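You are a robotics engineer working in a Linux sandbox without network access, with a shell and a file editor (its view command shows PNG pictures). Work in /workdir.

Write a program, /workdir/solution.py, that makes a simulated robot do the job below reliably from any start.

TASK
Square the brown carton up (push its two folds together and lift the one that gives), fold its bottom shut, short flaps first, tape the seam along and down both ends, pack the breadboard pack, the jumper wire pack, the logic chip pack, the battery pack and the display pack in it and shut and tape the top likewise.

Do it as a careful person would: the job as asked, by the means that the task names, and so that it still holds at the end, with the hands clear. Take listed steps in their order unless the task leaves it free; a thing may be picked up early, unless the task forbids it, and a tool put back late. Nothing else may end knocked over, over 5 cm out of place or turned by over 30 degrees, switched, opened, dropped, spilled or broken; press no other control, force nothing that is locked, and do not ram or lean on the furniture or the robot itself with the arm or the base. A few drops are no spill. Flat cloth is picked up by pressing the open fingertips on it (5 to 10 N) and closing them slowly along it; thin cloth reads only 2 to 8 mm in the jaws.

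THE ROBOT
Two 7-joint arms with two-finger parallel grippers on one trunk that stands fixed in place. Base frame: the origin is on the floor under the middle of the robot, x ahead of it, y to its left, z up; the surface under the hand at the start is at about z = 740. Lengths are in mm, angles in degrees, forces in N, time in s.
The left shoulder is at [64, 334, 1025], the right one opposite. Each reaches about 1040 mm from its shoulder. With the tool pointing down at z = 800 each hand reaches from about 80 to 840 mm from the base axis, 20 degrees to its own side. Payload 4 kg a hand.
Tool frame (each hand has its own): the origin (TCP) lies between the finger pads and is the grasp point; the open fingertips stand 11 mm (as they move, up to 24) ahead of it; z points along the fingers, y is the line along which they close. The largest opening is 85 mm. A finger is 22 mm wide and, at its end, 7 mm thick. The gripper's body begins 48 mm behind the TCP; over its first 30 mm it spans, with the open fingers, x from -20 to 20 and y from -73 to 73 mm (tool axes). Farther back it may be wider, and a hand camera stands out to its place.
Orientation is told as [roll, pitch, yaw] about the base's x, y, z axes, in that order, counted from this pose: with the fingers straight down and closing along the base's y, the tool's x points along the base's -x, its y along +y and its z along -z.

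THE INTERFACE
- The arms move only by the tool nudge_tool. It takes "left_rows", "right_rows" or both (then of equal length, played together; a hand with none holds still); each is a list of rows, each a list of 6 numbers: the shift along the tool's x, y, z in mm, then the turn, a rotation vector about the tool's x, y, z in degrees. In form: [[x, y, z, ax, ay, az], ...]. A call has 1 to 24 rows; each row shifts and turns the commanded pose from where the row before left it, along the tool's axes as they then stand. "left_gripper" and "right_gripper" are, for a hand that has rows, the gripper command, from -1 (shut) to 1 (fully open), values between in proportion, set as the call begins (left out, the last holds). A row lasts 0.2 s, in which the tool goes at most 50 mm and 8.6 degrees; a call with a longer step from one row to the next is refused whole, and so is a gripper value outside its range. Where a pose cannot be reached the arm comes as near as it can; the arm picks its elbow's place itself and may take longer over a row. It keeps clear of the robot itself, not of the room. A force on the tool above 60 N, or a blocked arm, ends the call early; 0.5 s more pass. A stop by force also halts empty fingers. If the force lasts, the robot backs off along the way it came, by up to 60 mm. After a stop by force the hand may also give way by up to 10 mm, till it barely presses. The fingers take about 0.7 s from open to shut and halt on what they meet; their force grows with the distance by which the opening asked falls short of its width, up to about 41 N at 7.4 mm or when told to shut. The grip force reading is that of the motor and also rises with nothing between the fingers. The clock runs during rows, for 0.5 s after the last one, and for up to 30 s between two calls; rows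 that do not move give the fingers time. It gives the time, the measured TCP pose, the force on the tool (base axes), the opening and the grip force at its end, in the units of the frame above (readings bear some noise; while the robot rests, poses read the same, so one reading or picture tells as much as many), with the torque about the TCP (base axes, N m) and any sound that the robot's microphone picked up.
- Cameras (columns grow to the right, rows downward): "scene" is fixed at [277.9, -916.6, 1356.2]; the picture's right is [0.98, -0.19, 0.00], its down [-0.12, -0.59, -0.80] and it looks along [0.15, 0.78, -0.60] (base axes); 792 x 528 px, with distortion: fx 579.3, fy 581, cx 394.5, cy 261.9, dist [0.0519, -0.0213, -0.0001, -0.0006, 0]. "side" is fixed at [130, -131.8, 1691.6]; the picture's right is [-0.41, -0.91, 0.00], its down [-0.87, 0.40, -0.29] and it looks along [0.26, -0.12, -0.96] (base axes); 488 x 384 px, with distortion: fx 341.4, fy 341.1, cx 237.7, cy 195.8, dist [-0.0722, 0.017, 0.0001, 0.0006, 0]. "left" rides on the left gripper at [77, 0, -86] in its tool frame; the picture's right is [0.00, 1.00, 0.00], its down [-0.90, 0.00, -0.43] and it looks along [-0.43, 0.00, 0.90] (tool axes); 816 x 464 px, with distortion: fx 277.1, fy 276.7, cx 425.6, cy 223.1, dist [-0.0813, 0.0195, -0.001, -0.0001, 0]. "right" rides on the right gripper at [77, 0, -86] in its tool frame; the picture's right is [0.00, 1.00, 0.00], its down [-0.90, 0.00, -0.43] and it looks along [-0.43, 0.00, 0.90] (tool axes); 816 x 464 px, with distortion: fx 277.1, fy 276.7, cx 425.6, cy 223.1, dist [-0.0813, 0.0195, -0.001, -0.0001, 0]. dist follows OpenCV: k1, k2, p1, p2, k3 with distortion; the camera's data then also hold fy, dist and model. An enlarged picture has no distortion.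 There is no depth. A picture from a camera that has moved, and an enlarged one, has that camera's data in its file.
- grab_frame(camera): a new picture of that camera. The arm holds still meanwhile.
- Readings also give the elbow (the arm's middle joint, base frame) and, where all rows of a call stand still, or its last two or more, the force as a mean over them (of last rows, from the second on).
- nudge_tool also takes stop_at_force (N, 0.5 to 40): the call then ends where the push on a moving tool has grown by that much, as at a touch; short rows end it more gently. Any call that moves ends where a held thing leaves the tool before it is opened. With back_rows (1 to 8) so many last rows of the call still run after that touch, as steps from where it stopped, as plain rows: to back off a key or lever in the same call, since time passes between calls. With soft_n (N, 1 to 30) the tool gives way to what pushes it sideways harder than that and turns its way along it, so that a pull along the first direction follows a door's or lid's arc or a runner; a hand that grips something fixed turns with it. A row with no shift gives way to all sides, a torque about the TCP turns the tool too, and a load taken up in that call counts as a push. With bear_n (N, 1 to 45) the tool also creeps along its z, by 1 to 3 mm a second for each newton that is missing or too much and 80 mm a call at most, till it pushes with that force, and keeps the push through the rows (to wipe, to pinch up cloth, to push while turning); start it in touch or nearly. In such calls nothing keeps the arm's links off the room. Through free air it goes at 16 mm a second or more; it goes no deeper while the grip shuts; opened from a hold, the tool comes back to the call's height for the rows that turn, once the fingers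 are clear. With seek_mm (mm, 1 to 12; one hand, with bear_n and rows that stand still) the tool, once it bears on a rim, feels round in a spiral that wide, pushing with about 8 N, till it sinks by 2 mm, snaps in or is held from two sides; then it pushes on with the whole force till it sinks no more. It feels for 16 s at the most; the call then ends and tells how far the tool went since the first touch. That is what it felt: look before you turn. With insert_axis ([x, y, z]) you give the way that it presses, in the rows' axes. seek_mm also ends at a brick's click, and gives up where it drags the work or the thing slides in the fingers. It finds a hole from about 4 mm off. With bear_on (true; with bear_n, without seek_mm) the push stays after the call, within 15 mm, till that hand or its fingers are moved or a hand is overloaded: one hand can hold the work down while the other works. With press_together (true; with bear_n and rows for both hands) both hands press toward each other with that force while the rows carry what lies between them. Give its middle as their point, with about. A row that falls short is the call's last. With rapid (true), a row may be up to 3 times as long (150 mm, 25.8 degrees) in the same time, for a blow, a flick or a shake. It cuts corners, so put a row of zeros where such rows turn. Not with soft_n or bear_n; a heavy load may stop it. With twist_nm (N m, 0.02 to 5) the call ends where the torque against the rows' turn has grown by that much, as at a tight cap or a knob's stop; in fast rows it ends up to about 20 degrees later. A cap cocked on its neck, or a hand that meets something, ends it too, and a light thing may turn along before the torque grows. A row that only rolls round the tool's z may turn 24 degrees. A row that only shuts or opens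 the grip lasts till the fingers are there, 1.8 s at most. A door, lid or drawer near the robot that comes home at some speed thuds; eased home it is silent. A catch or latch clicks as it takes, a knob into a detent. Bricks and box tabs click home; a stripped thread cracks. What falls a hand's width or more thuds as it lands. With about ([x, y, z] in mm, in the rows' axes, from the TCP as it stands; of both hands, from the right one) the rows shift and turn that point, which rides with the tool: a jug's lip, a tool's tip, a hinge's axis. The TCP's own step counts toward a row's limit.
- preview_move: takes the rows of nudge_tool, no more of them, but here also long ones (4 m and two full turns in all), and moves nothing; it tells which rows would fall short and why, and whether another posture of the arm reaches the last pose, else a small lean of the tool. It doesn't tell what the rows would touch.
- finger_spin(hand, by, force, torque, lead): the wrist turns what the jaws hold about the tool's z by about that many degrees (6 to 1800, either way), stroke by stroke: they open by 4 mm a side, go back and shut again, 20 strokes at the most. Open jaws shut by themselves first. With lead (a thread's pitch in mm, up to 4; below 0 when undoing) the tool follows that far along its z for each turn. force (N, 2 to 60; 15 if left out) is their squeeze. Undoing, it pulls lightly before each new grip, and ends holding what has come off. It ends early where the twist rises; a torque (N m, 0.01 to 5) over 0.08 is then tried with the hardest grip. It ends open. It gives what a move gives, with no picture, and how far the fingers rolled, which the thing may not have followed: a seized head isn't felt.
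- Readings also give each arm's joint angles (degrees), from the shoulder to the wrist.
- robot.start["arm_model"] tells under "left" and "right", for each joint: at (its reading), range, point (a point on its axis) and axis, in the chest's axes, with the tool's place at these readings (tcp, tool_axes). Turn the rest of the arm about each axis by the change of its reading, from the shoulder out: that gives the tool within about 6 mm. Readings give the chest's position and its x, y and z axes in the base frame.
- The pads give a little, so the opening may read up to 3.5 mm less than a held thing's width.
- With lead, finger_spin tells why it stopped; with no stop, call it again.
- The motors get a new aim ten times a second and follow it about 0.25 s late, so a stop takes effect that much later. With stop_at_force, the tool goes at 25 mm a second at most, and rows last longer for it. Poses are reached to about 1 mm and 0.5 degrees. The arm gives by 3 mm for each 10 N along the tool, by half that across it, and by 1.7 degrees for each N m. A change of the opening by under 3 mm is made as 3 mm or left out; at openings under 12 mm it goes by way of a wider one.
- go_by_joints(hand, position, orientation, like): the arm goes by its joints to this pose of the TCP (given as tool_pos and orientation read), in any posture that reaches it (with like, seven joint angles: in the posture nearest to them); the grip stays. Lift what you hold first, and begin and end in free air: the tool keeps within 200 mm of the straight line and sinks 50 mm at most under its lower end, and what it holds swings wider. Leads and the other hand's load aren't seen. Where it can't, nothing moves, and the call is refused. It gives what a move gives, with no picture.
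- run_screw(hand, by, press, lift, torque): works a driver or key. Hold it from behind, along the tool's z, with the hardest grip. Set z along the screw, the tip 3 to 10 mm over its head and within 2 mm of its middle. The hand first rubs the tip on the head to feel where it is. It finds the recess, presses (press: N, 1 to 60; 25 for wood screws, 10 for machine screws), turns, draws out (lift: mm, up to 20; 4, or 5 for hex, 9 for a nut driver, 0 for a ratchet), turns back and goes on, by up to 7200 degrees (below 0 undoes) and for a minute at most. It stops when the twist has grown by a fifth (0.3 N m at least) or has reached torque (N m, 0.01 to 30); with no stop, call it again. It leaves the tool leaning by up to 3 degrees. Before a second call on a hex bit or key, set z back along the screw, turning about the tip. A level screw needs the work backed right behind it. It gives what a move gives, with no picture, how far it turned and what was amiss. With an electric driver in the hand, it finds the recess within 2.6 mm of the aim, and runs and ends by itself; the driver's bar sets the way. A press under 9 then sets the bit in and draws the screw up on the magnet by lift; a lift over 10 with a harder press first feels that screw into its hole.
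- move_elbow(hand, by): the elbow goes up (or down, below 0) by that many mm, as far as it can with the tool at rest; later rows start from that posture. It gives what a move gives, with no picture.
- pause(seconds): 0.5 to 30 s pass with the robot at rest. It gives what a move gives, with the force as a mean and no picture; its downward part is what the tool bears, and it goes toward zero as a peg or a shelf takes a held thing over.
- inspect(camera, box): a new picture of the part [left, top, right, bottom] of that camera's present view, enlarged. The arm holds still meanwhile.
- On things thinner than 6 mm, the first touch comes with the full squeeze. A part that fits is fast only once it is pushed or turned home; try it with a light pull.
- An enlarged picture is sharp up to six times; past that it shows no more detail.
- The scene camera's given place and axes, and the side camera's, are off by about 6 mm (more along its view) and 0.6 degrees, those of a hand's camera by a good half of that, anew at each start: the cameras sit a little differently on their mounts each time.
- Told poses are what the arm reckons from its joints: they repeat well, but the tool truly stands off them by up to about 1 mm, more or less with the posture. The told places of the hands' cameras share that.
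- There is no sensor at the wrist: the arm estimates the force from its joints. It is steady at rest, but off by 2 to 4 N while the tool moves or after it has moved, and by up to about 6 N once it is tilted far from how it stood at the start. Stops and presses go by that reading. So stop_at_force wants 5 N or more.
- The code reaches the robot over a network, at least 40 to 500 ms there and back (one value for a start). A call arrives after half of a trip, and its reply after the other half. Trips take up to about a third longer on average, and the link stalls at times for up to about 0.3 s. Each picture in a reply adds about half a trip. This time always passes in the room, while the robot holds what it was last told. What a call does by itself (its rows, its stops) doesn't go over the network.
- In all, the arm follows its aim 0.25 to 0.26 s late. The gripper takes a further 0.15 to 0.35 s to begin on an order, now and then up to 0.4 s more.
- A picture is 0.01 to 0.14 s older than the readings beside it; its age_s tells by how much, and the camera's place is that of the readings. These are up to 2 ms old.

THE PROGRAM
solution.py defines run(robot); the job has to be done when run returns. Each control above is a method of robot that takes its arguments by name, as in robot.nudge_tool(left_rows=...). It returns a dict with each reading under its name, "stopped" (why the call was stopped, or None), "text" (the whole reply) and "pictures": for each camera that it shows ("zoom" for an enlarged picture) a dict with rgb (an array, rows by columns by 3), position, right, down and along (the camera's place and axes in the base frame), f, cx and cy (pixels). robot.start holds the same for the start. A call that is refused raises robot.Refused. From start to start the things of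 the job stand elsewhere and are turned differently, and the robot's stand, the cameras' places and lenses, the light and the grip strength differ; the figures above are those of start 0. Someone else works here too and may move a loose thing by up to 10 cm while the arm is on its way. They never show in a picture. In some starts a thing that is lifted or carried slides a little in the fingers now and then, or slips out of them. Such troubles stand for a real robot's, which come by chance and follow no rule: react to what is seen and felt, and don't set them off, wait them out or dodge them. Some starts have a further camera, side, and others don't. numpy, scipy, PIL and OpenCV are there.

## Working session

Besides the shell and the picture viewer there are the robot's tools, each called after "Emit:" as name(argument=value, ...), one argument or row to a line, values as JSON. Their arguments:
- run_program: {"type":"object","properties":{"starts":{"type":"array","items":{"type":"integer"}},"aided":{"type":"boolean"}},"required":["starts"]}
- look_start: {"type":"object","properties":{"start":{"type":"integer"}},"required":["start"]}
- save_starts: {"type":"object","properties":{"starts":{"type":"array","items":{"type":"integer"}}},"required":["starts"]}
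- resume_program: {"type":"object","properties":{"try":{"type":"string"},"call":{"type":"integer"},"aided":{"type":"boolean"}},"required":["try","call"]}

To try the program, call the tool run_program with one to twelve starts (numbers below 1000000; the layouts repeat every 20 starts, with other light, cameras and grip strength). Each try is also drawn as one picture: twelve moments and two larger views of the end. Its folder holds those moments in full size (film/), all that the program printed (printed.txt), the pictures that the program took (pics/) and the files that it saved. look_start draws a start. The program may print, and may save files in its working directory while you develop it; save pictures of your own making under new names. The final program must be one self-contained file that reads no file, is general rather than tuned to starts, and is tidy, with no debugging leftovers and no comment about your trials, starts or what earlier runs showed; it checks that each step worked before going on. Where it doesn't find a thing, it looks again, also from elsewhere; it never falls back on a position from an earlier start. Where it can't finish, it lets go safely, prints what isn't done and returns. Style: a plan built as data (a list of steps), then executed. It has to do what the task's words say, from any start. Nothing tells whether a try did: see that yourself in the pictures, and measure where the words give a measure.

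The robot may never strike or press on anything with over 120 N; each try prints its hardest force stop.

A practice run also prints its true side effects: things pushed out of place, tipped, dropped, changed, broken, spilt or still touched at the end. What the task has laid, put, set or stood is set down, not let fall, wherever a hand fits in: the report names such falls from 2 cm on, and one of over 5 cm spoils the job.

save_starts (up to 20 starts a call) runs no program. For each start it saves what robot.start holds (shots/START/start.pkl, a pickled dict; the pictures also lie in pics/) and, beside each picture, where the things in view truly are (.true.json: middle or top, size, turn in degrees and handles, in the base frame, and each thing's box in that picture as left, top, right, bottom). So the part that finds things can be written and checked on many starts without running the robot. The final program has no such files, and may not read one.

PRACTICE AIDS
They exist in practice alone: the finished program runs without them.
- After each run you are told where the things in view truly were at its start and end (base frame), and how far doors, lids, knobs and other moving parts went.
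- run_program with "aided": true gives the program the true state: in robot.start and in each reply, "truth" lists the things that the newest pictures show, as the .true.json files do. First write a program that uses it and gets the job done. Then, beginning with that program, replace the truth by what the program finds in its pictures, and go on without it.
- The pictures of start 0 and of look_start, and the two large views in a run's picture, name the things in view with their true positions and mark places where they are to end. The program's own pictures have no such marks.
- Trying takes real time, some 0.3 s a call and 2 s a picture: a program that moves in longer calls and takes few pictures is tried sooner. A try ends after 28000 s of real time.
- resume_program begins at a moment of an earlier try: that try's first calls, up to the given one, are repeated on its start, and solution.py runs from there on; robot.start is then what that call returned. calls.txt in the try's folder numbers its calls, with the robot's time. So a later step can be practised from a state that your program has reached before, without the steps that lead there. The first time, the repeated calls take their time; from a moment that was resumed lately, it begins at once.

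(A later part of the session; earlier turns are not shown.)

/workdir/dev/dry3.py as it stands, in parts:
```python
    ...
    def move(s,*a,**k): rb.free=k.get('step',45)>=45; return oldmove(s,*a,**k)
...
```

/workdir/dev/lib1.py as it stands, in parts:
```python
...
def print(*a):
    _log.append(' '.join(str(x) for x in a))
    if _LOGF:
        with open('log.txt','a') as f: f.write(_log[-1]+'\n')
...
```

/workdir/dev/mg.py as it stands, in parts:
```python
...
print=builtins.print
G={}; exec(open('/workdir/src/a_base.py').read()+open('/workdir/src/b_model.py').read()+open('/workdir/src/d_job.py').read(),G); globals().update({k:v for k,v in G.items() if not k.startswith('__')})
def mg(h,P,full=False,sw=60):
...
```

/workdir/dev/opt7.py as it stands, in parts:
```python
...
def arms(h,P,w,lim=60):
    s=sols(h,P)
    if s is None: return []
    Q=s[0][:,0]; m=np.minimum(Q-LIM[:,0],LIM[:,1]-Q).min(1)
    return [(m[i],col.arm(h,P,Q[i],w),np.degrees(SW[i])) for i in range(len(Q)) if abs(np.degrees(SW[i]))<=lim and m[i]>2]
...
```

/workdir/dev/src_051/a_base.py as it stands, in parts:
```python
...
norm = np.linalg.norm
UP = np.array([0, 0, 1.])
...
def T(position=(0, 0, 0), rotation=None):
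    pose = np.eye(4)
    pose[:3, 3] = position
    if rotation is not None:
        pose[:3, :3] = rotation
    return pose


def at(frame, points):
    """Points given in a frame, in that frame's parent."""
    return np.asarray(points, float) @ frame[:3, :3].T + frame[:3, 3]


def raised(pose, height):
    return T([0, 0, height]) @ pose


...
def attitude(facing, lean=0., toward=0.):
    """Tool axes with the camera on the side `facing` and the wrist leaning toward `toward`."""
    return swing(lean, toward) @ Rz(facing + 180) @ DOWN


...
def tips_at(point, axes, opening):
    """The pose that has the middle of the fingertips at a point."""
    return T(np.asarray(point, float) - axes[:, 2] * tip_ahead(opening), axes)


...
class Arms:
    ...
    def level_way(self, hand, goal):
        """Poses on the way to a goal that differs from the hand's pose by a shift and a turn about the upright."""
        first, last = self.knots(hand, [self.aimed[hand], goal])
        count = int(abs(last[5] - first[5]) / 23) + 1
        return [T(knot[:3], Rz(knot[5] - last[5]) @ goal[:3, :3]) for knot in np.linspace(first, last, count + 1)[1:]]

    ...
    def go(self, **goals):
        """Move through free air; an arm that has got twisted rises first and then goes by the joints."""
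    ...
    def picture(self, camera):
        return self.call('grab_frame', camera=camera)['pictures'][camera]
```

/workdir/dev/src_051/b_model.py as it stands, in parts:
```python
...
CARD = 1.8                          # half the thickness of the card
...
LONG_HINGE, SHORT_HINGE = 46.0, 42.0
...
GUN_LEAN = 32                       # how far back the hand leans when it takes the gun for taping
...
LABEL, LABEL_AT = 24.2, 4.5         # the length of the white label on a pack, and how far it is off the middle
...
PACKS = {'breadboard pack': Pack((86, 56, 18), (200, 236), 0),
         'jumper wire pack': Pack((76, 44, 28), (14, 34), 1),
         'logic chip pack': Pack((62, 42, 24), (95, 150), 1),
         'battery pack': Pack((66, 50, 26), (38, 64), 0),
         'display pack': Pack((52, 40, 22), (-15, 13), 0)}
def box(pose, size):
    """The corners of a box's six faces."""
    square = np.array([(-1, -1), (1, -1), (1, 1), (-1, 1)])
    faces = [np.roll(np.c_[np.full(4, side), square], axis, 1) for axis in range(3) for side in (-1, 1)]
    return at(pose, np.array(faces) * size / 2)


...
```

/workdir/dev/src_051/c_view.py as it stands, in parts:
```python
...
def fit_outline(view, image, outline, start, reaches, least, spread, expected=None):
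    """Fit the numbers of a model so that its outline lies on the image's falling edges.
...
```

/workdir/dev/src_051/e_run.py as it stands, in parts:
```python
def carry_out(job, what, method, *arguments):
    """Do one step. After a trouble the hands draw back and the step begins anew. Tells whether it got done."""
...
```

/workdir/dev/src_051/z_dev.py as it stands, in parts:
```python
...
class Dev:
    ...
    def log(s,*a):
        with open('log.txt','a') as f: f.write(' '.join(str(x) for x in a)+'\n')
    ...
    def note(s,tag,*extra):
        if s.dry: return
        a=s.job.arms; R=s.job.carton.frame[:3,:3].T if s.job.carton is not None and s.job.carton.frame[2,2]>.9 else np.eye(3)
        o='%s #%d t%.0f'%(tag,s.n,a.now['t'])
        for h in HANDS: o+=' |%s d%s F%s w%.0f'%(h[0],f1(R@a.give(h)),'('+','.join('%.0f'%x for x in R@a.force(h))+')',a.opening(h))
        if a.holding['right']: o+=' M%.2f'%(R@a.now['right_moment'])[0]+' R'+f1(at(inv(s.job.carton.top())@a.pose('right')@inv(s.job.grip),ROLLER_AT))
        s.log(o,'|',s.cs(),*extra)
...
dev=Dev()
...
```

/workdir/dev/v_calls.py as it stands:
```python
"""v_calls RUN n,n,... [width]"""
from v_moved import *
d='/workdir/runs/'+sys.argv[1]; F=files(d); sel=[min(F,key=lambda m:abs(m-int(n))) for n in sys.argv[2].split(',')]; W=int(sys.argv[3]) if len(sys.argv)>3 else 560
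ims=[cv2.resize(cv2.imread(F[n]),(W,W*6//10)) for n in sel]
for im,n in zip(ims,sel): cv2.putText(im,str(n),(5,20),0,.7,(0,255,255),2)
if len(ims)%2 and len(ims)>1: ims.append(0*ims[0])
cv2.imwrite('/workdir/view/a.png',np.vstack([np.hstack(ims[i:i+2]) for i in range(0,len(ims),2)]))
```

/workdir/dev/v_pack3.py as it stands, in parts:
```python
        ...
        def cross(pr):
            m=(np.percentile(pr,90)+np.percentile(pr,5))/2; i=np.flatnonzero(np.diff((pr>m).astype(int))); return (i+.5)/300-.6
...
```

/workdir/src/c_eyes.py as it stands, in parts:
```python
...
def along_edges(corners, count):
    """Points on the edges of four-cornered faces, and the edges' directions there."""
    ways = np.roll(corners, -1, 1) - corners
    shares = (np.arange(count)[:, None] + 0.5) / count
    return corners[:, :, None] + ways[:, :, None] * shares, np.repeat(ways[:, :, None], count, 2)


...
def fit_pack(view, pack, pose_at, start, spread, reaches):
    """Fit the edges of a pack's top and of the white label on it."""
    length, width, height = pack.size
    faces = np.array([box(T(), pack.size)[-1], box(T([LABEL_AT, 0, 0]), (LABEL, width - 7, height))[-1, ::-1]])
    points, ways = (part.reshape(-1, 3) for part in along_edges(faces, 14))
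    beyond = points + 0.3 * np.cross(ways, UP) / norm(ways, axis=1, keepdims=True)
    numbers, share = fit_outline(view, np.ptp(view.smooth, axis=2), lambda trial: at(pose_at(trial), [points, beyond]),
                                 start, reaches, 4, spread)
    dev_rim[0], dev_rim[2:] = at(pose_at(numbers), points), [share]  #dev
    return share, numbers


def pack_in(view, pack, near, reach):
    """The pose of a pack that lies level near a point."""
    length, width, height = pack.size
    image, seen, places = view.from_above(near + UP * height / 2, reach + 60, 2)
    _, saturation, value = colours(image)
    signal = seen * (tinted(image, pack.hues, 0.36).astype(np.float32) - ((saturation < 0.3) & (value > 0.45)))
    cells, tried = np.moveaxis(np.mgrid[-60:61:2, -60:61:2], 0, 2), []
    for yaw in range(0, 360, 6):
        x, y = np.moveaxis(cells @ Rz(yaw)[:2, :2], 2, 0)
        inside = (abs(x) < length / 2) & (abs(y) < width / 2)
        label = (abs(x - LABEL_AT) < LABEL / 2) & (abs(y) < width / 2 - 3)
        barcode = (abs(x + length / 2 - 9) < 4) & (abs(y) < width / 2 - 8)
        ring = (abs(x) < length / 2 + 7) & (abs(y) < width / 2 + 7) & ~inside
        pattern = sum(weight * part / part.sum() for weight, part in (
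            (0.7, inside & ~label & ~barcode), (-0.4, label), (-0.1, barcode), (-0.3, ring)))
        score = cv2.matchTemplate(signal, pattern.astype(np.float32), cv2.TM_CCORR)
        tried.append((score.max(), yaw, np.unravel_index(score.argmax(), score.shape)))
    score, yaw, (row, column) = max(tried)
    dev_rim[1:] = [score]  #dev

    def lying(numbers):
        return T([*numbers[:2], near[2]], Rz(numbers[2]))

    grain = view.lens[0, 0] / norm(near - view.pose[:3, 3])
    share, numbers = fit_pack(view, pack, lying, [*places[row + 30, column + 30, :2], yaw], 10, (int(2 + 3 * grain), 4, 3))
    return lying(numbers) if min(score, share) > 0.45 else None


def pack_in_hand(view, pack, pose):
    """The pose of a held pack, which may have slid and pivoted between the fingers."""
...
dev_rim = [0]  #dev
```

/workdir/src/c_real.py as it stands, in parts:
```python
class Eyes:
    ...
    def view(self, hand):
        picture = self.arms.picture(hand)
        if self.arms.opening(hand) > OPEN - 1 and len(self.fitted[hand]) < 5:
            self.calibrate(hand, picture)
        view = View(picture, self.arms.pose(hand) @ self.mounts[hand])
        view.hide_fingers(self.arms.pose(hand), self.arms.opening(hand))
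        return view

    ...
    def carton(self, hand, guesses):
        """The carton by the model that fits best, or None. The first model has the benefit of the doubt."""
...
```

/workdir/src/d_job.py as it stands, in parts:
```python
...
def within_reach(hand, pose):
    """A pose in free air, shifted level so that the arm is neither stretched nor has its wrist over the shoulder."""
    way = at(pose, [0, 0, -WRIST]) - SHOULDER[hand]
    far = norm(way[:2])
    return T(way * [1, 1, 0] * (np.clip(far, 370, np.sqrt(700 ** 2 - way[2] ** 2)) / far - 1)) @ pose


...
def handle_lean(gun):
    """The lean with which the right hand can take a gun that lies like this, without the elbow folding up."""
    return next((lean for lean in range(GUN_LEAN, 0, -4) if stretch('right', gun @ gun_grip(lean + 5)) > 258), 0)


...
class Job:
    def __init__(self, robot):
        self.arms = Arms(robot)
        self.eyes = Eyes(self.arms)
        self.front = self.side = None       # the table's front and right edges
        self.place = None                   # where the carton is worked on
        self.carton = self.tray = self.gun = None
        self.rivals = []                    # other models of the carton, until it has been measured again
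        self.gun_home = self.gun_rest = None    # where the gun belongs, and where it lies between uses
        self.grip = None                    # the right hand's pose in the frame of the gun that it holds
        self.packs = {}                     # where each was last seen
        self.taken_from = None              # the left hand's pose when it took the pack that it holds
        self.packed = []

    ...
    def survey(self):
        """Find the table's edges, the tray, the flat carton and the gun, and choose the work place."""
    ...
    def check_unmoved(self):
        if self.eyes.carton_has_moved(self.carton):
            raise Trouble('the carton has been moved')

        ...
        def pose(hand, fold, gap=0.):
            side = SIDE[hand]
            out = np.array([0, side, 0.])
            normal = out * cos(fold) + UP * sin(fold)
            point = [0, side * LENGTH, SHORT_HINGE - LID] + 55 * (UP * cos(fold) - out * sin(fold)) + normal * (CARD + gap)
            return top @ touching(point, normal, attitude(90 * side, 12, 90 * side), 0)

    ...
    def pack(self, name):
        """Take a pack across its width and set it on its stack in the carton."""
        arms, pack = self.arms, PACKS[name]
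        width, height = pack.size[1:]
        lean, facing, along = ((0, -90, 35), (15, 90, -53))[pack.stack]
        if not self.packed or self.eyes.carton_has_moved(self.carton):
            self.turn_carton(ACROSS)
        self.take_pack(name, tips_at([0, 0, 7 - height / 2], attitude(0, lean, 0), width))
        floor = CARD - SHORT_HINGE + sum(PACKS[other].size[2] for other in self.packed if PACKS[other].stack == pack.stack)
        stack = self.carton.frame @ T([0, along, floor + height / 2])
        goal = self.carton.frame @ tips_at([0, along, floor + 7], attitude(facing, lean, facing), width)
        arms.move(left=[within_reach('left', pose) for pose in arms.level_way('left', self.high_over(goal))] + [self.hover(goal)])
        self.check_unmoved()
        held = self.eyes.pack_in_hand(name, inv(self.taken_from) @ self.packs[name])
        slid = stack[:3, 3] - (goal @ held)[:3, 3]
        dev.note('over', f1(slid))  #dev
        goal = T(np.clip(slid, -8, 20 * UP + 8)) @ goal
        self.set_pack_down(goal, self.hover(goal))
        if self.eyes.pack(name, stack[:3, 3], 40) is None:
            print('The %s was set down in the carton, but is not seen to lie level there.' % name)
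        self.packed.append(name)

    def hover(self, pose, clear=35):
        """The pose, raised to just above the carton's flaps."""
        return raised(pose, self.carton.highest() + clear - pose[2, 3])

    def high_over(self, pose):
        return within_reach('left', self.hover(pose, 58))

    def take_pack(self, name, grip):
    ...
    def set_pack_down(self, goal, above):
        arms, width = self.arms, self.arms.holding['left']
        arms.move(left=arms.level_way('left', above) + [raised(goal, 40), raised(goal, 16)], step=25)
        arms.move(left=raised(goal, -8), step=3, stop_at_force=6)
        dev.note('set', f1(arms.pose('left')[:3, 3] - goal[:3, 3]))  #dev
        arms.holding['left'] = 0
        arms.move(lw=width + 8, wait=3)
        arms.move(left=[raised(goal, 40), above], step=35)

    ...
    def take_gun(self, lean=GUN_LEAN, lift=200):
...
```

```bash
cd /workdir && for d in runs/051_start{5,12,13,24,30}; do grep -v "hardest\|TXT" $d/log.txt | awk '/== 9/,/== 14/' | grep -B1 -A2 "^over" | grep -v "^--" | sed -E 's/^(over|set) .* \(/\1 (/; s/  pack #[0-9]+ //; s/\([0-9.,-]+\) off/off/; s/\[.*//' | paste - - - - | cut -c1-190; done
```

```text
bread off (0.1,0.8,-2.0) err (-0.1,0.7,-1.3) 0.2 	over (-0.1,-0.8,2.0)	set (-0.4,-0.1,-1.4)	bread off (-0.6,-0.8,0.0) err (-0.2,-0.7,0.6) -0.1 
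jumpe off (2.6,10.7,6.2) err (2.2,8.0,6.9) 0.2 	over (-2.6,-10.7,-6.2)	set (0.0,-0.3,6.6)	jumpe off (-2.9,-7.9,0.0) err (-0.8,-1.8,0.6) 0.3 
logic off (-1.1,-5.4,-4.7) err (-1.6,-7.6,-2.8) -0.1 	over (1.1,5.4,4.7)	set (1.5,0.6,-4.1)	logic off (2.3,6.9,0.0) err (-0.6,-1.0,0.6) 0.1 
batte off (-0.2,-1.0,0.3) err (-0.6,-0.4,0.5) -0.5 	over (0.2,1.0,-0.3)	set (-1.3,0.6,-0.0)	batte off (-1.5,0.8,0.0) err (-0.1,-0.1,0.6) -0.2 
displ off (0.2,1.5,-1.9) err (-0.1,-0.1,-0.5) 0.0 	over (-0.2,-1.5,1.9)	set (-0.1,-0.3,-1.8)	displ off (0.1,-1.9,0.0) err (0.5,-0.7,0.6) -0.1 
bread off (-2.1,0.1,2.7) err (-2.9,-1.8,3.4) -0.4 	over (2.1,-0.1,-2.7)	set (1.0,0.7,3.2)	bread off (2.5,2.5,0.0) err (-1.3,0.8,0.6) -0.2 
jumpe off (-0.5,4.9,4.3) err (-1.0,5.0,5.5) -0.7 	over (0.5,-4.9,-4.3)	set (-0.7,0.1,3.7)	jumpe off (-0.7,-4.3,0.0) err (0.5,0.1,0.6) -0.8 
logic off (1.7,14.1,8.1) err (0.6,12.4,9.3) 0.5 	over (-1.7,-14.1,-8.1)	set (-0.1,0.6,8.9)	logic off (-1.8,-5.4,0.0) err (-0.5,-0.1,0.6) 0.1 
batte off (-3.4,-4.6,5.2) err (-2.9,-4.4,5.4) -0.1 	over (3.5,4.6,-5.2)	set (-0.5,0.2,5.0)	batte off (1.9,4.6,0.0) err (-1.0,0.9,0.6) 0.0 
displ off (-1.7,-9.5,12.3) err (-1.6,-10.0,12.5) 0.4 	over (1.7,9.5,-12.3)	set (0.1,-0.1,7.7)	displ off (0.9,9.4,0.0) err (-0.9,0.7,0.6) -0.7 
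bread off (0.1,1.2,-3.4) err (0.6,0.2,-1.5) -0.4 	over (-0.1,-1.2,3.4)	set (-0.3,-0.1,-1.5)	bread off (0.3,-2.0,0.0) err (0.0,-1.6,0.6) -0.0 
jumpe off (-0.4,1.2,-3.5) err (-0.5,2.0,2.2) 0.1 	over (0.4,-1.2,3.5)	set (-0.4,0.7,3.3)	jumpe off (-1.3,-0.3,0.0) err (-1.2,0.9,0.6) 0.3 
logic off (0.0,0.0,0.0) err (0.4,-1.2,1.4) -0.6 	over (0.0,0.0,0.0)	set (-0.5,-0.2,0.9)	logic off (-0.7,0.7,0.0) err (-0.7,-0.1,0.6) 0.7 
batte off (0.1,1.4,-1.6) err (-0.5,-1.0,0.6) -0.5 	over (-0.1,-1.4,1.6)	set (0.1,-0.5,-0.2)	batte off (0.6,-1.1,0.0) err (0.3,-0.7,0.6) -0.3 
displ off (0.5,3.0,-2.1) err (0.2,1.5,-0.9) 0.2 	over (-0.4,-3.0,2.1)	set (-0.7,-0.1,-2.2)	displ off (-1.3,-1.8,0.0) err (-0.6,-0.4,0.6) 1.1 
bread off (1.1,-2.2,2.7) err (0.4,-3.1,3.0) -0.1 	over (-1.1,2.2,-2.7)	set (0.2,-0.4,2.6)	bread off (-1.6,2.1,0.0) err (-1.7,-0.5,0.6) -0.0 
jumpe off (2.3,8.4,4.7) err (2.0,7.4,4.3) -0.1 	over (-2.3,-8.4,-4.7)	set (0.6,0.3,4.4)	jumpe off (-1.2,-5.2,0.0) err (0.4,2.1,0.6) 0.0 
logic off (1.1,2.9,1.1) err (0.1,2.5,3.3) 0.2 	over (-1.1,-2.9,-1.1)	set (-0.2,-0.2,1.2)	logic off (-0.9,-1.4,0.0) err (-0.3,2.0,0.6) 0.2 
batte off (0.8,-6.7,6.0) err (-0.1,-7.0,6.4) -0.1 	over (-0.8,6.7,-6.1)	set (0.9,-0.6,6.4)	batte off (-0.9,6.1,0.0) err (-1.1,0.6,0.6) -0.1 
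displ off (0.4,1.5,-1.3) err (-0.5,0.4,-1.0) 0.1 	over (-0.4,-1.5,1.3)	set (0.2,1.0,-1.5)	displ off (-0.4,-0.6,0.0) err (-0.5,-1.1,0.6) -0.3 
bread off (-0.2,0.1,-0.8) err (-0.5,0.9,-0.9) 0.2 	over (0.2,-0.1,0.8)	set (-2.5,1.3,-1.7)	bread off (-2.4,-1.7,0.0) err (-0.4,-0.9,0.6) 0.3 
jumpe off (1.6,8.1,5.6) err (0.8,7.2,5.2) 0.5 	over (-1.7,-8.1,-5.6)	set (0.8,-0.8,5.1)	jumpe off (-0.5,-7.7,0.0) err (0.5,0.1,0.6) 0.8 
logic off (0.9,4.1,1.8) err (0.2,2.8,3.1) -0.6 	over (-0.9,-4.1,-1.8)	set (-0.8,1.1,1.8)	logic off (-1.0,-2.1,0.0) err (-0.0,0.8,0.6) -0.3 
batte off (0.4,1.5,-1.9) err (0.3,0.7,-1.1) 0.4 	over (-0.4,-1.5,1.9)	set (-0.2,-0.5,-1.8)	batte off (-1.7,-1.4,0.0) err (-0.7,-0.7,0.6) 0.5 
displ off (0.1,0.9,-2.9) err (0.5,0.9,-1.5) -0.3 	over (-0.1,-0.9,2.9)	set (-0.3,0.4,-2.2)	displ off (-1.1,-1.1,0.0) err (-1.1,-0.3,0.6) -0.6 
```

```bash
cd /workdir && python3 - <<'E'
import glob,re,numpy as np
o=[];n=0
for d in sorted(glob.glob('runs/047_*')+glob.glob('runs/049_*')+glob.glob('runs/051_*')):
    L=[l for l in open(d+'/log.txt') if 'TXT' not in l and 'J#' not in l]
    for a,b in zip(L,L[1:]):
        m=re.match(r'  pack #(\d+) (\w+).* off (\(.*?\)) err (\(.*?\))',a)
        if m and b.startswith('over'):
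            n+=1; s=np.array(eval(m.group(3)))-eval(m.group(4))
            if abs(s).max()>3.3: o.append((d[5:].replace('start',''),m.group(2),s.round().astype(int).tolist()))
print(n,o)
E
grep -h -B3 -A3 "left hand lost\|slip" runs/044_start13/log.txt | cut -c1-200 | head -20; grep -rl "left hand lost" runs/*/log.txt
```

```text
121 [('049_6', 'logic', [0, 4, -2]), ('051_13', 'jumpe', [0, -1, -6]), ('051_18', 'displ', [0, -2, -6]), ('051_27', 'bread', [0, -1, -5]), ('051_27', 'jumpe', [1, 1, -4]), ('051_27', 'logic', [1, -1, -4])]
   jumper wire pack [544.0, 110.0, 758.0] 85.0 0
grip jumper wire pack #194 t466 |l d(-0.8,-0.2,-0.5) F(0,-1,1) w44 |r d(0.0,0.0,0.0) F(-1,-1,3) w40 | C(366,-220,787)y70 t90
  TXT#195 stopped in row 4 (left hand): the held thing left the tool; the commanded pose is now the measured one
TROUBLE the left hand lost what it held ['pack:878', 'move_one:268', 'move:253', 'check_holds:274']
trouble #195 t468 |l d(0.0,0.0,0.0) F(3,-1,-2) w6 |r d(0.0,0.0,0.0) F(-1,-1,3) w40 | C(366,-220,787)y70 t90 [23.5, 49.7, 4.7, 63.2, -7.8, 81.7, -13.1] [-24.0, 27.8, -7.1, 73.9, -4.5, 84.6, -51.8]
runs/044_start13/log.txt
```

```bash
cd /workdir && python3 - <<'E'
import re
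def sub(f,a,b):
    s=open(f).read(); assert s.count(a)==1,(f,a,s.count(a)); open(f,'w').write(s.replace(a,b))
def cut(f,pat,b=''):
    s=open(f).read(); t,n=re.subn(pat,lambda m:b,s,flags=re.S); assert n==1,(f,pat,n); open(f,'w').write(t)
cut('src/c_eyes.py',r'def pack_in_hand.*?(?=def tape_share)')
cut('src/c_real.py',r'\n    def pack_in_hand.*?return inv\(tool\) @ found\n')
cut('src/c_eyes.py',r'def fit_pack.*?(?=def pack_in\()')
sub('src/c_eyes.py','''    grain = view.lens[0, 0] / norm(near - view.pose[:3, 3])
    share, numbers = fit_pack(view, pack, lying, [*places[row + 30, column + 30, :2], yaw], 10, (int(2 + 3 * grain), 4, 3))
''','''    faces = np.array([box(T(), pack.size)[-1], box(T([LABEL_AT, 0, 0]), (LABEL, width - 7, height))[-1, ::-1]])
    points, ways = (part.reshape(-1, 3) for part in along_edges(faces, 14))
    beyond = points + 0.3 * np.cross(ways, UP) / norm(ways, axis=1, keepdims=True)
    grain = view.lens[0, 0] / norm(near - view.pose[:3, 3])
    numbers, share = fit_outline(view, np.ptp(view.smooth, axis=2), lambda trial: at(lying(trial), [points, beyond]),
                                 [*places[row + 30, column + 30, :2], yaw], (int(2 + 3 * grain), 4, 3), 4, 10)
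    dev_rim[0], dev_rim[2:] = at(lying(numbers), points), [share]  #dev
''')
sub('src/c_eyes.py','"""The pose of a pack that lies level near a point."""','"""The pose of a pack that lies level near a point: roughly by its colours, then by the edges of its top and label."""')
cut('src/d_job.py',r"        self.take_pack\(name, tips_at.*?self.packed.append\(name\)\n",'''        floor = CARD - SHORT_HINGE + sum(PACKS[other].size[2] for other in self.packed if PACKS[other].stack == pack.stack)
        goal = self.carton.frame @ tips_at([0, along, floor + 7], attitude(facing, lean, facing), width)

        def is_in():
            arms.go(left=self.hover(goal))
            return self.eyes.pack(name, at(self.carton.frame, [0, along, floor + height / 2]), 50) is not None

        if self.taken_from is None or not is_in():
            self.take_pack(name, tips_at([0, 0, 7 - height / 2], attitude(0, lean, 0), width))
            way = [within_reach('left', pose) for pose in arms.level_way('left', self.high_over(goal))]
            arms.move(left=way + [self.hover(goal)])
            self.check_unmoved()
            self.set_pack_down(goal, self.hover(goal))
            if not is_in():
                print('The %s was set down in the carton, but is not seen to lie level there.' % name)
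        self.packed.append(name)
        self.taken_from = None
''')
sub('src/d_job.py',"[raised(goal, 40), raised(goal, 16)], step=25)","[raised(goal, 45), raised(goal, 20)], step=25)")
sub('src/d_job.py',"# the left hand's pose when it took the pack that it holds","# the left hand's pose when it took the pack that is being packed")
E
cat > dev/m_droop.py <<'E'
def setup(job):
    dev.last=-1
    job.survey(); a=job.arms
    for w in (20.5,21.5,22.3):
        job.take_gun(min(handle_lean(job.gun),GUN_LEAN),110)
        a.move(rw=w,wait=3); a.move(rw=0,wait=3); dev.note('loosened'); a.move(right=raised(a.aimed['right'],90)); a.picture('scene')
        dev.log(carry_out(job,'down',Job.put_gun_down))
E
./build dev/m_droop.py
```

```text
(no output)
```

Emit:
run_program(
  starts=[3],
  aided=true,
)

```text
start 3: the program crashed; ended at 71 s after 37 calls; force stops 0; side effects: none; picture: runs/054_start3/film.png
truly, at the start (base frame, mm): brown carton middle [407.0, -173.0, 742.0], turned -80.0 degrees; breadboard pack middle [480.0, 31.0, 753.0], turned 95.0 degrees; brown carton inside top [368.0, -180.0, 818.0], turned -80.0 degrees; jumper wire pack middle [482.0, 117.0, 758.0], turned 95.0 degrees; logic chip pack middle [365.0, 18.0, 756.0], turned 95.0 degrees; battery pack middle [379.0, 104.0, 757.0], turned 95.0 degrees; display pack middle [289.0, 96.0, 755.0], turned 95.0 degrees; orange resistor module middle [528.0, 298.0, 767.0], turned -90.0 degrees; link module middle [579.0, 298.0, 767.0], turned -90.0 degrees; transistor module middle [630.0, 298.0, 767.0], turned -90.0 degrees; brown resistor module middle [528.0, 343.0, 767.0], turned -90.0 degrees; brown carton back top flap middle [516.0, -306.0, 751.0], turned to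 0.0 degrees (shut 90.0, open 0.0); link module middle [579.0, 343.0, 767.0], turned -90.0 degrees; brown carton right top flap middle [517.0, -337.0, 744.0], turned to -0.0 degrees (shut 90.0, open 0.0); black goods tray middle [396.0, 64.0, 746.0], turned 95.0 degrees; brown carton back wall middle [433.0, -321.0, 751.0], turned to 178.0 degrees (shut 90.0, open 0.0)
truly, at the end (base frame, mm): breadboard pack middle [480.0, 31.0, 753.0], turned 95.0 degrees; brown carton inside top [368.0, -180.0, 818.0], turned -80.0 degrees; jumper wire pack middle [482.0, 117.0, 758.0], turned 95.0 degrees; logic chip pack middle [365.0, 18.0, 756.0], turned 95.0 degrees; battery pack middle [379.0, 104.0, 757.0], turned 95.0 degrees; display pack middle [289.0, 96.0, 755.0], turned 95.0 degrees; red tape gun middle [441.0, -613.0, 769.0], turned 29.0 degrees; brown carton right bottom flap middle [360.0, -365.0, 744.0], turned to -0.0 degrees (shut 90.0, open 0.0); brown carton right wall middle [438.0, -351.0, 744.0], turned to 2.0 degrees (shut 90.0, open 0.0); brown carton back bottom flap middle [350.0, -336.0, 751.0], turned to 0.0 degrees (shut 90.0, open 0.0); brown carton back wall middle [433.0, -321.0, 751.0], turned to 178.0 degrees (shut 90.0, open 0.0); brown carton right top flap middle [517.0, -337.0, 744.0], turned to -0.0 degrees (shut 90.0, open 0.0); brown carton back top flap middle [516.0, -306.0, 751.0], turned to 0.0 degrees (shut 90.0, open 0.0); brown carton left wall middle [401.0, -144.0, 748.0], turned to 2.0 degrees (shut 90.0, open 0.0); brown carton left top flap middle [480.0, -130.0, 748.0], turned to 0.0 degrees (shut 90.0, open 0.0); brown carton front top flap middle [489.0, -159.0, 742.0], turned to 0.0 degrees (shut 90.0, open 0.0)
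truly, parts that move: brown carton back top flap turns from 90 (shut) to 0 (open) degrees: 0 at the start, 0 to 0 on the way, 0 at the end; brown carton right top flap turns from 90 (shut) to 0 (open) degrees: -0 at the start, -0 to -0 on the way, -0 at the end; brown carton back wall turns from 90 (shut) to 0 (open) degrees: 178 at the start, 178 to 178 on the way, 178 at the end; brown carton left wall turns from 90 (shut) to 0 (open) degrees: 2 at the start, 2 to 2 on the way, 2 at the end; brown carton left top flap turns from 90 (shut) to 0 (open) degrees: 0 at the start, 0 to 0 on the way, 0 at the end; brown carton front top flap turns from 90 (shut) to 0 (open) degrees: 0 at the start, 0 to 0 on the way, 0 at the end; brown carton left bottom flap turns from 90 (shut) to 0 (open) degrees: 0 at the start, 0 to 0 on the way, 0 at the end; brown carton front bottom flap turns from 90 (shut) to 0 (open) degrees: 0 at the start, 0 to 0 on the way, 0 at the end
Traceback (most recent call last):
  File "solution.py", line 1710, in run
    dev.begin(job)  #dev
    ~~~~~~~~~^^^^^
  File "solution.py", line 1795, in begin
    s.job=job; s.dry=type(job.arms.robot).__name__=='Dry'; s.eat(job.arms.now); setup(job)
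                                                                                ~~~~~^^^^^
  File "solution.py", line 1812, in setup
    a.move(rw=w,wait=3); a.move(rw=0,wait=3); dev.note('loosened'); a.move(right=raised(a.aimed['right'],90)); a.picture('scene')
                         ~~~~~~^^^^^^^^^^^^^
  File "solution.py", line 263, in move
    self.check_holds()
    ~~~~~~~~~~~~~~~~^^
  File "solution.py", line 284, in check_holds
    raise Dropped('the %s hand lost what it held' % hand)
<run_path>.Dropped: the right hand lost what it held
```

```bash
cd /workdir && grep -v hardest runs/054_start3/log.txt | sed 's/|l .*w85 |r/|r/; s/| C.*t0//' | cut -c1-150
```

```text
  survey #4 [228.0, -686.0, 0.87, 0.85, 0.94, 0.97, 0.85]
  gun #6 (453.6,-546.6) 1 err (1.6,3.4) -0.9
  J#7 right [-85  39 -46 132 -39  -3  92]
  gun #8 (453.5,-547.4) 1 err (1.5,2.6) -0.6
gun #13 t34 |r d(0.1,-0.2,-0.6) F(1,-1,-3) w22 M-0.04 R(135.0,-373.8,-160.4) | lw=2
loosened #15 t38 |r d(0.1,-0.4,-0.8) F(-0,0,-3) w22 M-0.07 R(135.2,-372.8,-160.7) | lw=2
  grip #19 None
  TXT#21 stopped in row 24 (right hand): touch
laid #21 t51 |r d(0.0,0.0,0.0) F(-1,-1,0) w22 M-0.06 R(38.6,-373.8,-162.5) | lw=2 (10.4,0.0)
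  TXT#23 stopped in row 6 (right hand): touch
eased #23 t54 |r d(0.0,0.0,0.0) F(-2,-0,-1) w22 M-0.02 R(35.7,-372.9,-162.0) | lw=2 (10.5)
  gun #26 (457.4,-546.7) 1 err (1.4,3.3) -0.1
True
  gun #28 (457.1,-546.9) 1 err (1.1,3.1) -0.2
  gun #30 (457.4,-547.2) 1 err (1.4,2.8) 0.1
gun #35 t68 |r d(1.8,0.7,0.0) F(-1,-2,-3) w22 M-0.06 R(130.2,-374.0,-165.9) | lw=2
  TXT#36 heard: thud
```

```bash
cd /workdir && ./py dev/v_calls.py 054_start3 17,19 480
```

```text
(no output)
```

View /workdir/view/a.png

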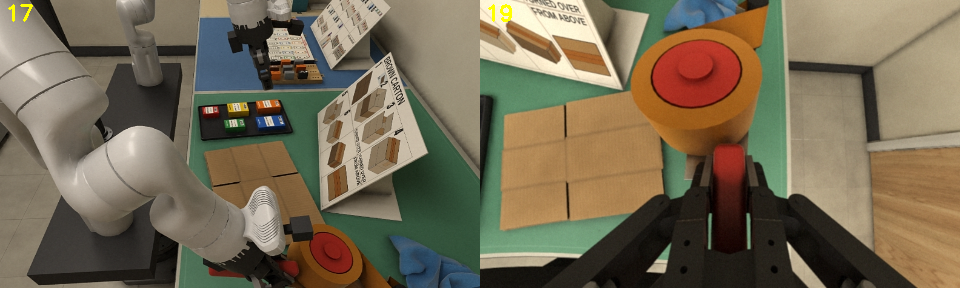

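```bash
cd /workdir
./build && ./py dev/dry3.py 0,13 | grep -i "troub\|times\|Error"
```

```text
times [736, 728]
```

Emit:
run_program(
  starts=[40,41,42,46,48,49,51,54,55,56,58,59],
  aided=true,
)

```text
start 40: the program ran to its end; ended at 150 s after 92 calls; force stops 0; side effects: none; picture: runs/055_start40/film.png
truly, at the start (base frame, mm): brown carton middle [425.0, -277.0, 742.0], turned -89.0 degrees; breadboard pack middle [325.0, 36.0, 753.0], turned -102.0 degrees; brown carton inside top [386.0, -277.0, 818.0], turned -89.0 degrees; jumper wire pack middle [297.0, -46.0, 758.0], turned -102.0 degrees; logic chip pack middle [438.0, 14.0, 756.0], turned -102.0 degrees; battery pack middle [399.0, -64.0, 757.0], turned -102.0 degrees; display pack middle [488.0, -82.0, 755.0], turned -102.0 degrees; black goods tray middle [395.0, -20.0, 746.0], turned -102.0 degrees; red tape gun middle [427.0, -594.0, 769.0], turned -4.0 degrees; brown carton right top flap middle [508.0, -455.0, 744.0], turned to -0.0 degrees (shut 90.0, open 0.0); brown carton back top flap middle [511.0, -425.0, 751.0], turned to 0.0 degrees (shut 90.0, open 0.0); brown carton right wall middle [428.0, -457.0, 744.0], turned to 2.0 degrees (shut 90.0, open 0.0); brown carton back wall middle [428.0, -427.0, 751.0], turned to 178.0 degrees (shut 90.0, open 0.0); orange resistor module middle [528.0, 198.0, 767.0], turned -90.0 degrees; brown carton right bottom flap middle [348.0, -458.0, 744.0], turned to -0.0 degrees (shut 90.0, open 0.0); brown carton back bottom flap middle [344.0, -428.0, 751.0], turned to 0.0 degrees (shut 90.0, open 0.0)
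truly, at the end (base frame, mm): brown carton middle [425.0, -277.0, 742.0], turned -89.0 degrees; breadboard pack middle [325.0, 36.0, 753.0], turned -102.0 degrees; brown carton inside top [386.0, -277.0, 818.0], turned -89.0 degrees; jumper wire pack middle [297.0, -46.0, 758.0], turned -102.0 degrees; logic chip pack middle [438.0, 14.0, 756.0], turned -102.0 degrees; battery pack middle [399.0, -64.0, 757.0], turned -102.0 degrees; display pack middle [488.0, -82.0, 755.0], turned -102.0 degrees; red tape gun middle [428.0, -594.0, 769.0], turned -4.0 degrees; brown carton left wall middle [425.0, -247.0, 748.0], turned to 2.0 degrees (shut 90.0, open 0.0); brown carton left bottom flap middle [345.0, -248.0, 748.0], turned to 0.0 degrees (shut 90.0, open 0.0); brown carton left top flap middle [505.0, -245.0, 748.0], turned to 0.0 degrees (shut 90.0, open 0.0); black goods tray middle [395.0, -20.0, 746.0], turned -102.0 degrees; brown carton right bottom flap middle [348.0, -458.0, 744.0], turned to -0.0 degrees (shut 90.0, open 0.0); brown carton front bottom flap middle [341.0, -278.0, 742.0], turned to 0.0 degrees (shut 90.0, open 0.0); brown carton front top flap middle [509.0, -275.0, 742.0], turned to 0.0 degrees (shut 90.0, open 0.0); brown carton right wall middle [428.0, -457.0, 744.0], turned to 2.0 degrees (shut 90.0, open 0.0)
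truly, parts that move: brown carton right top flap turns from 90 (shut) to 0 (open) degrees: -0 at the start, -0 to -0 on the way, -0 at the end; brown carton back top flap turns from 90 (shut) to 0 (open) degrees: 0 at the start, 0 to 0 on the way, 0 at the end; brown carton right wall turns from 90 (shut) to 0 (open) degrees: 2 at the start, 2 to 2 on the way, 2 at the end; brown carton back wall turns from 90 (shut) to 0 (open) degrees: 178 at the start, 178 to 178 on the way, 178 at the end; brown carton right bottom flap turns from 90 (shut) to 0 (open) degrees: -0 at the start, -0 to -0 on the way, -0 at the end; brown carton back bottom flap turns from 90 (shut) to 0 (open) degrees: 0 at the start, 0 to 0 on the way, 0 at the end; brown carton left bottom flap turns from 90 (shut) to 0 (open) degrees: 0 at the start, 0 to 0 on the way, 0 at the end; brown carton left wall turns from 90 (shut) to 0 (open) degrees: 2 at the start, 2 to 2 on the way, 2 at the end
Could not square the carton up: the carton has been moved.
Could not square the carton up: the carton has been moved.
Could not square the carton up: the carton has been moved.
Could not square the carton up: the carton has been moved.
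Not done: square the carton up; stand it bottom up; fold the short bottom flaps; fold the long bottom flaps; tape the bottom; put the tape gun down; turn the carton on its end; turn the carton on its bottom; pack the breadboard pack; pack the jumper wire pack; pack the logic chip pack; pack the battery pack; pack the display pack; fold the short top flaps; fold the long top flaps; tape the top; put the tape gun down.

start 41: the program ran to its end; ended at 832 s after 390 calls; force stops 0; side effects: none; picture: runs/055_start41/film.png
truly, at the start (base frame, mm): brown carton middle [486.0, -226.0, 742.0], turned -90.0 degrees; breadboard pack middle [363.0, 66.0, 753.0], turned -80.0 degrees; brown carton inside top [446.0, -226.0, 818.0], turned -90.0 degrees; jumper wire pack middle [368.0, -19.0, 758.0], turned -80.0 degrees; logic chip pack middle [477.0, 87.0, 756.0], turned -80.0 degrees; battery pack middle [469.0, 1.0, 757.0], turned -80.0 degrees; display pack middle [558.0, 16.0, 755.0], turned -80.0 degrees; brown carton back wall middle [486.0, -376.0, 751.0], turned to 178.0 degrees (shut 90.0, open 0.0); brown carton back top flap middle [569.0, -376.0, 751.0], turned to 0.0 degrees (shut 90.0, open 0.0); brown carton back bottom flap middle [402.0, -376.0, 751.0], turned to 0.0 degrees (shut 90.0, open 0.0); brown carton front top flap middle [570.0, -226.0, 742.0], turned to 0.0 degrees (shut 90.0, open 0.0); brown carton left wall middle [486.0, -196.0, 748.0], turned to 2.0 degrees (shut 90.0, open 0.0); brown carton left top flap middle [566.0, -196.0, 748.0], turned to 0.0 degrees (shut 90.0, open 0.0); brown carton front bottom flap middle [402.0, -226.0, 742.0], turned to 0.0 degrees (shut 90.0, open 0.0); black goods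 tray middle [449.0, 40.0, 746.0], turned -80.0 degrees; brown carton left bottom flap middle [406.0, -196.0, 748.0], turned to 0.0 degrees (shut 90.0, open 0.0)
truly, at the end (base frame, mm): brown carton middle [373.0, -168.0, 787.0], turned 35.0 degrees; breadboard pack middle [448.0, -211.0, 756.0], turned 125.0 degrees; brown carton inside top [417.0, -231.0, 748.0], turned 35.0 degrees; jumper wire pack middle [374.0, -261.0, 761.0], turned -56.0 degrees; logic chip pack middle [375.0, -260.0, 787.0], turned -56.0 degrees; battery pack middle [447.0, -211.0, 778.0], turned 125.0 degrees; display pack middle [448.0, -212.0, 802.0], turned 125.0 degrees; brown carton right top flap middle [476.0, -192.0, 829.0], turned to 90.0 degrees (shut 90.0, open 0.0); brown carton right wall middle [506.0, -169.0, 787.0], turned to 88.4 degrees (shut 90.0, open 0.0); red tape gun middle [458.0, -590.0, 769.0], turned -2.0 degrees; brown carton front top flap middle [395.0, -200.0, 833.0], turned to 90.3 degrees (shut 90.0, open 0.0); brown carton back top flap middle [442.0, -261.0, 833.0], turned to 90.2 degrees (shut 90.0, open 0.0); carton leaflet middle [794.0, -114.0, 873.0], turned -84.0 degrees; black goods tray middle [449.0, 40.0, 746.0], turned -80.0 degrees; brown carton back wall middle [464.0, -292.0, 787.0], turned to 91.6 degrees (shut 90.0, open 0.0); brown carton front bottom flap middle [395.0, -200.0, 742.0], turned to 90.0 degrees (shut 90.0, open 0.0)
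truly, parts that move: brown carton back wall turns from 90 (shut) to 0 (open) degrees: 178 at the start, 45.2 to 178 on the way, 91.6 at the end; brown carton back top flap turns from 90 (shut) to 0 (open) degrees: 0 at the start, -1.2 to 90.3 on the way, 90.2 at the end; brown carton back bottom flap turns from 90 (shut) to 0 (open) degrees: 0 at the start, 0 to 90.3 on the way, 90 at the end; brown carton front top flap turns from 90 (shut) to 0 (open) degrees: 0 at the start, -1.7 to 90.3 on the way, 90.3 at the end; brown carton left wall turns from 90 (shut) to 0 (open) degrees: 2 at the start, 2 to 134.8 on the way, 88.4 at the end; brown carton left top flap turns from 90 (shut) to 0 (open) degrees: 0 at the start, 0 to 101 on the way, 90 at the end; brown carton front bottom flap turns from 90 (shut) to 0 (open) degrees: 0 at the start, 0 to 90.3 on the way, 90 at the end; brown carton left bottom flap turns from 90 (shut) to 0 (open) degrees: 0 at the start, 0 to 123.2 on the way, 89.7 at the end
The carton is packed, and taped at the bottom and at the top.

start 42: the program ran to its end; ended at 795 s after 425 calls; force stops 0; side effects: none; picture: runs/055_start42/film.png
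truly, at the start (base frame, mm): brown carton middle [473.0, -131.0, 742.0], turned -85.0 degrees; breadboard pack middle [575.0, 95.0, 753.0], turned 95.0 degrees; brown carton inside top [434.0, -134.0, 818.0], turned -85.0 degrees; jumper wire pack middle [577.0, 180.0, 758.0], turned 95.0 degrees; logic chip pack middle [460.0, 82.0, 756.0], turned 95.0 degrees; battery pack middle [475.0, 168.0, 757.0], turned 95.0 degrees; display pack middle [384.0, 160.0, 755.0], turned 95.0 degrees; black goods tray middle [491.0, 127.0, 746.0], turned 95.0 degrees; brown carton back wall middle [486.0, -280.0, 751.0], turned to 178.0 degrees (shut 90.0, open 0.0); brown carton back bottom flap middle [403.0, -288.0, 751.0], turned to 0.0 degrees (shut 90.0, open 0.0); brown carton back top flap middle [570.0, -273.0, 751.0], turned to 0.0 degrees (shut 90.0, open 0.0); orange resistor module middle [578.0, 348.0, 767.0], turned -90.0 degrees; red tape gun middle [496.0, -446.0, 769.0], turned 1.0 degrees; link module middle [629.0, 348.0, 767.0], turned -90.0 degrees; brown carton front bottom flap middle [390.0, -138.0, 742.0], turned to 0.0 degrees (shut 90.0, open 0.0); brown carton left wall middle [471.0, -101.0, 748.0], turned to 2.0 degrees (shut 90.0, open 0.0)
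truly, at the end (base frame, mm): brown carton middle [376.0, -169.0, 787.0], turned 35.0 degrees; breadboard pack middle [452.0, -212.0, 756.0], turned -55.0 degrees; brown carton inside top [420.0, -232.0, 748.0], turned 35.0 degrees; jumper wire pack middle [376.0, -262.0, 761.0], turned -55.0 degrees; logic chip pack middle [377.0, -263.0, 787.0], turned 125.0 degrees; battery pack middle [451.0, -211.0, 778.0], turned -55.0 degrees; display pack middle [451.0, -212.0, 802.0], turned -55.0 degrees; brown carton right top flap middle [478.0, -192.0, 829.0], turned to 90.0 degrees (shut 90.0, open 0.0); brown carton right wall middle [509.0, -170.0, 787.0], turned to 89.0 degrees (shut 90.0, open 0.0); red tape gun middle [497.0, -446.0, 769.0], turned 1.0 degrees; brown carton front top flap middle [398.0, -200.0, 833.0], turned to 90.3 degrees (shut 90.0, open 0.0); brown carton back top flap middle [444.0, -262.0, 833.0], turned to 90.2 degrees (shut 90.0, open 0.0); brown carton back wall middle [466.0, -293.0, 787.0], turned to 91.0 degrees (shut 90.0, open 0.0); brown carton left top flap middle [364.0, -270.0, 829.0], turned to 90.0 degrees (shut 90.0, open 0.0); brown carton left wall middle [333.0, -292.0, 787.0], turned to 89.0 degrees (shut 90.0, open 0.0); brown carton front bottom flap middle [398.0, -200.0, 742.0], turned to 90.0 degrees (shut 90.0, open 0.0)
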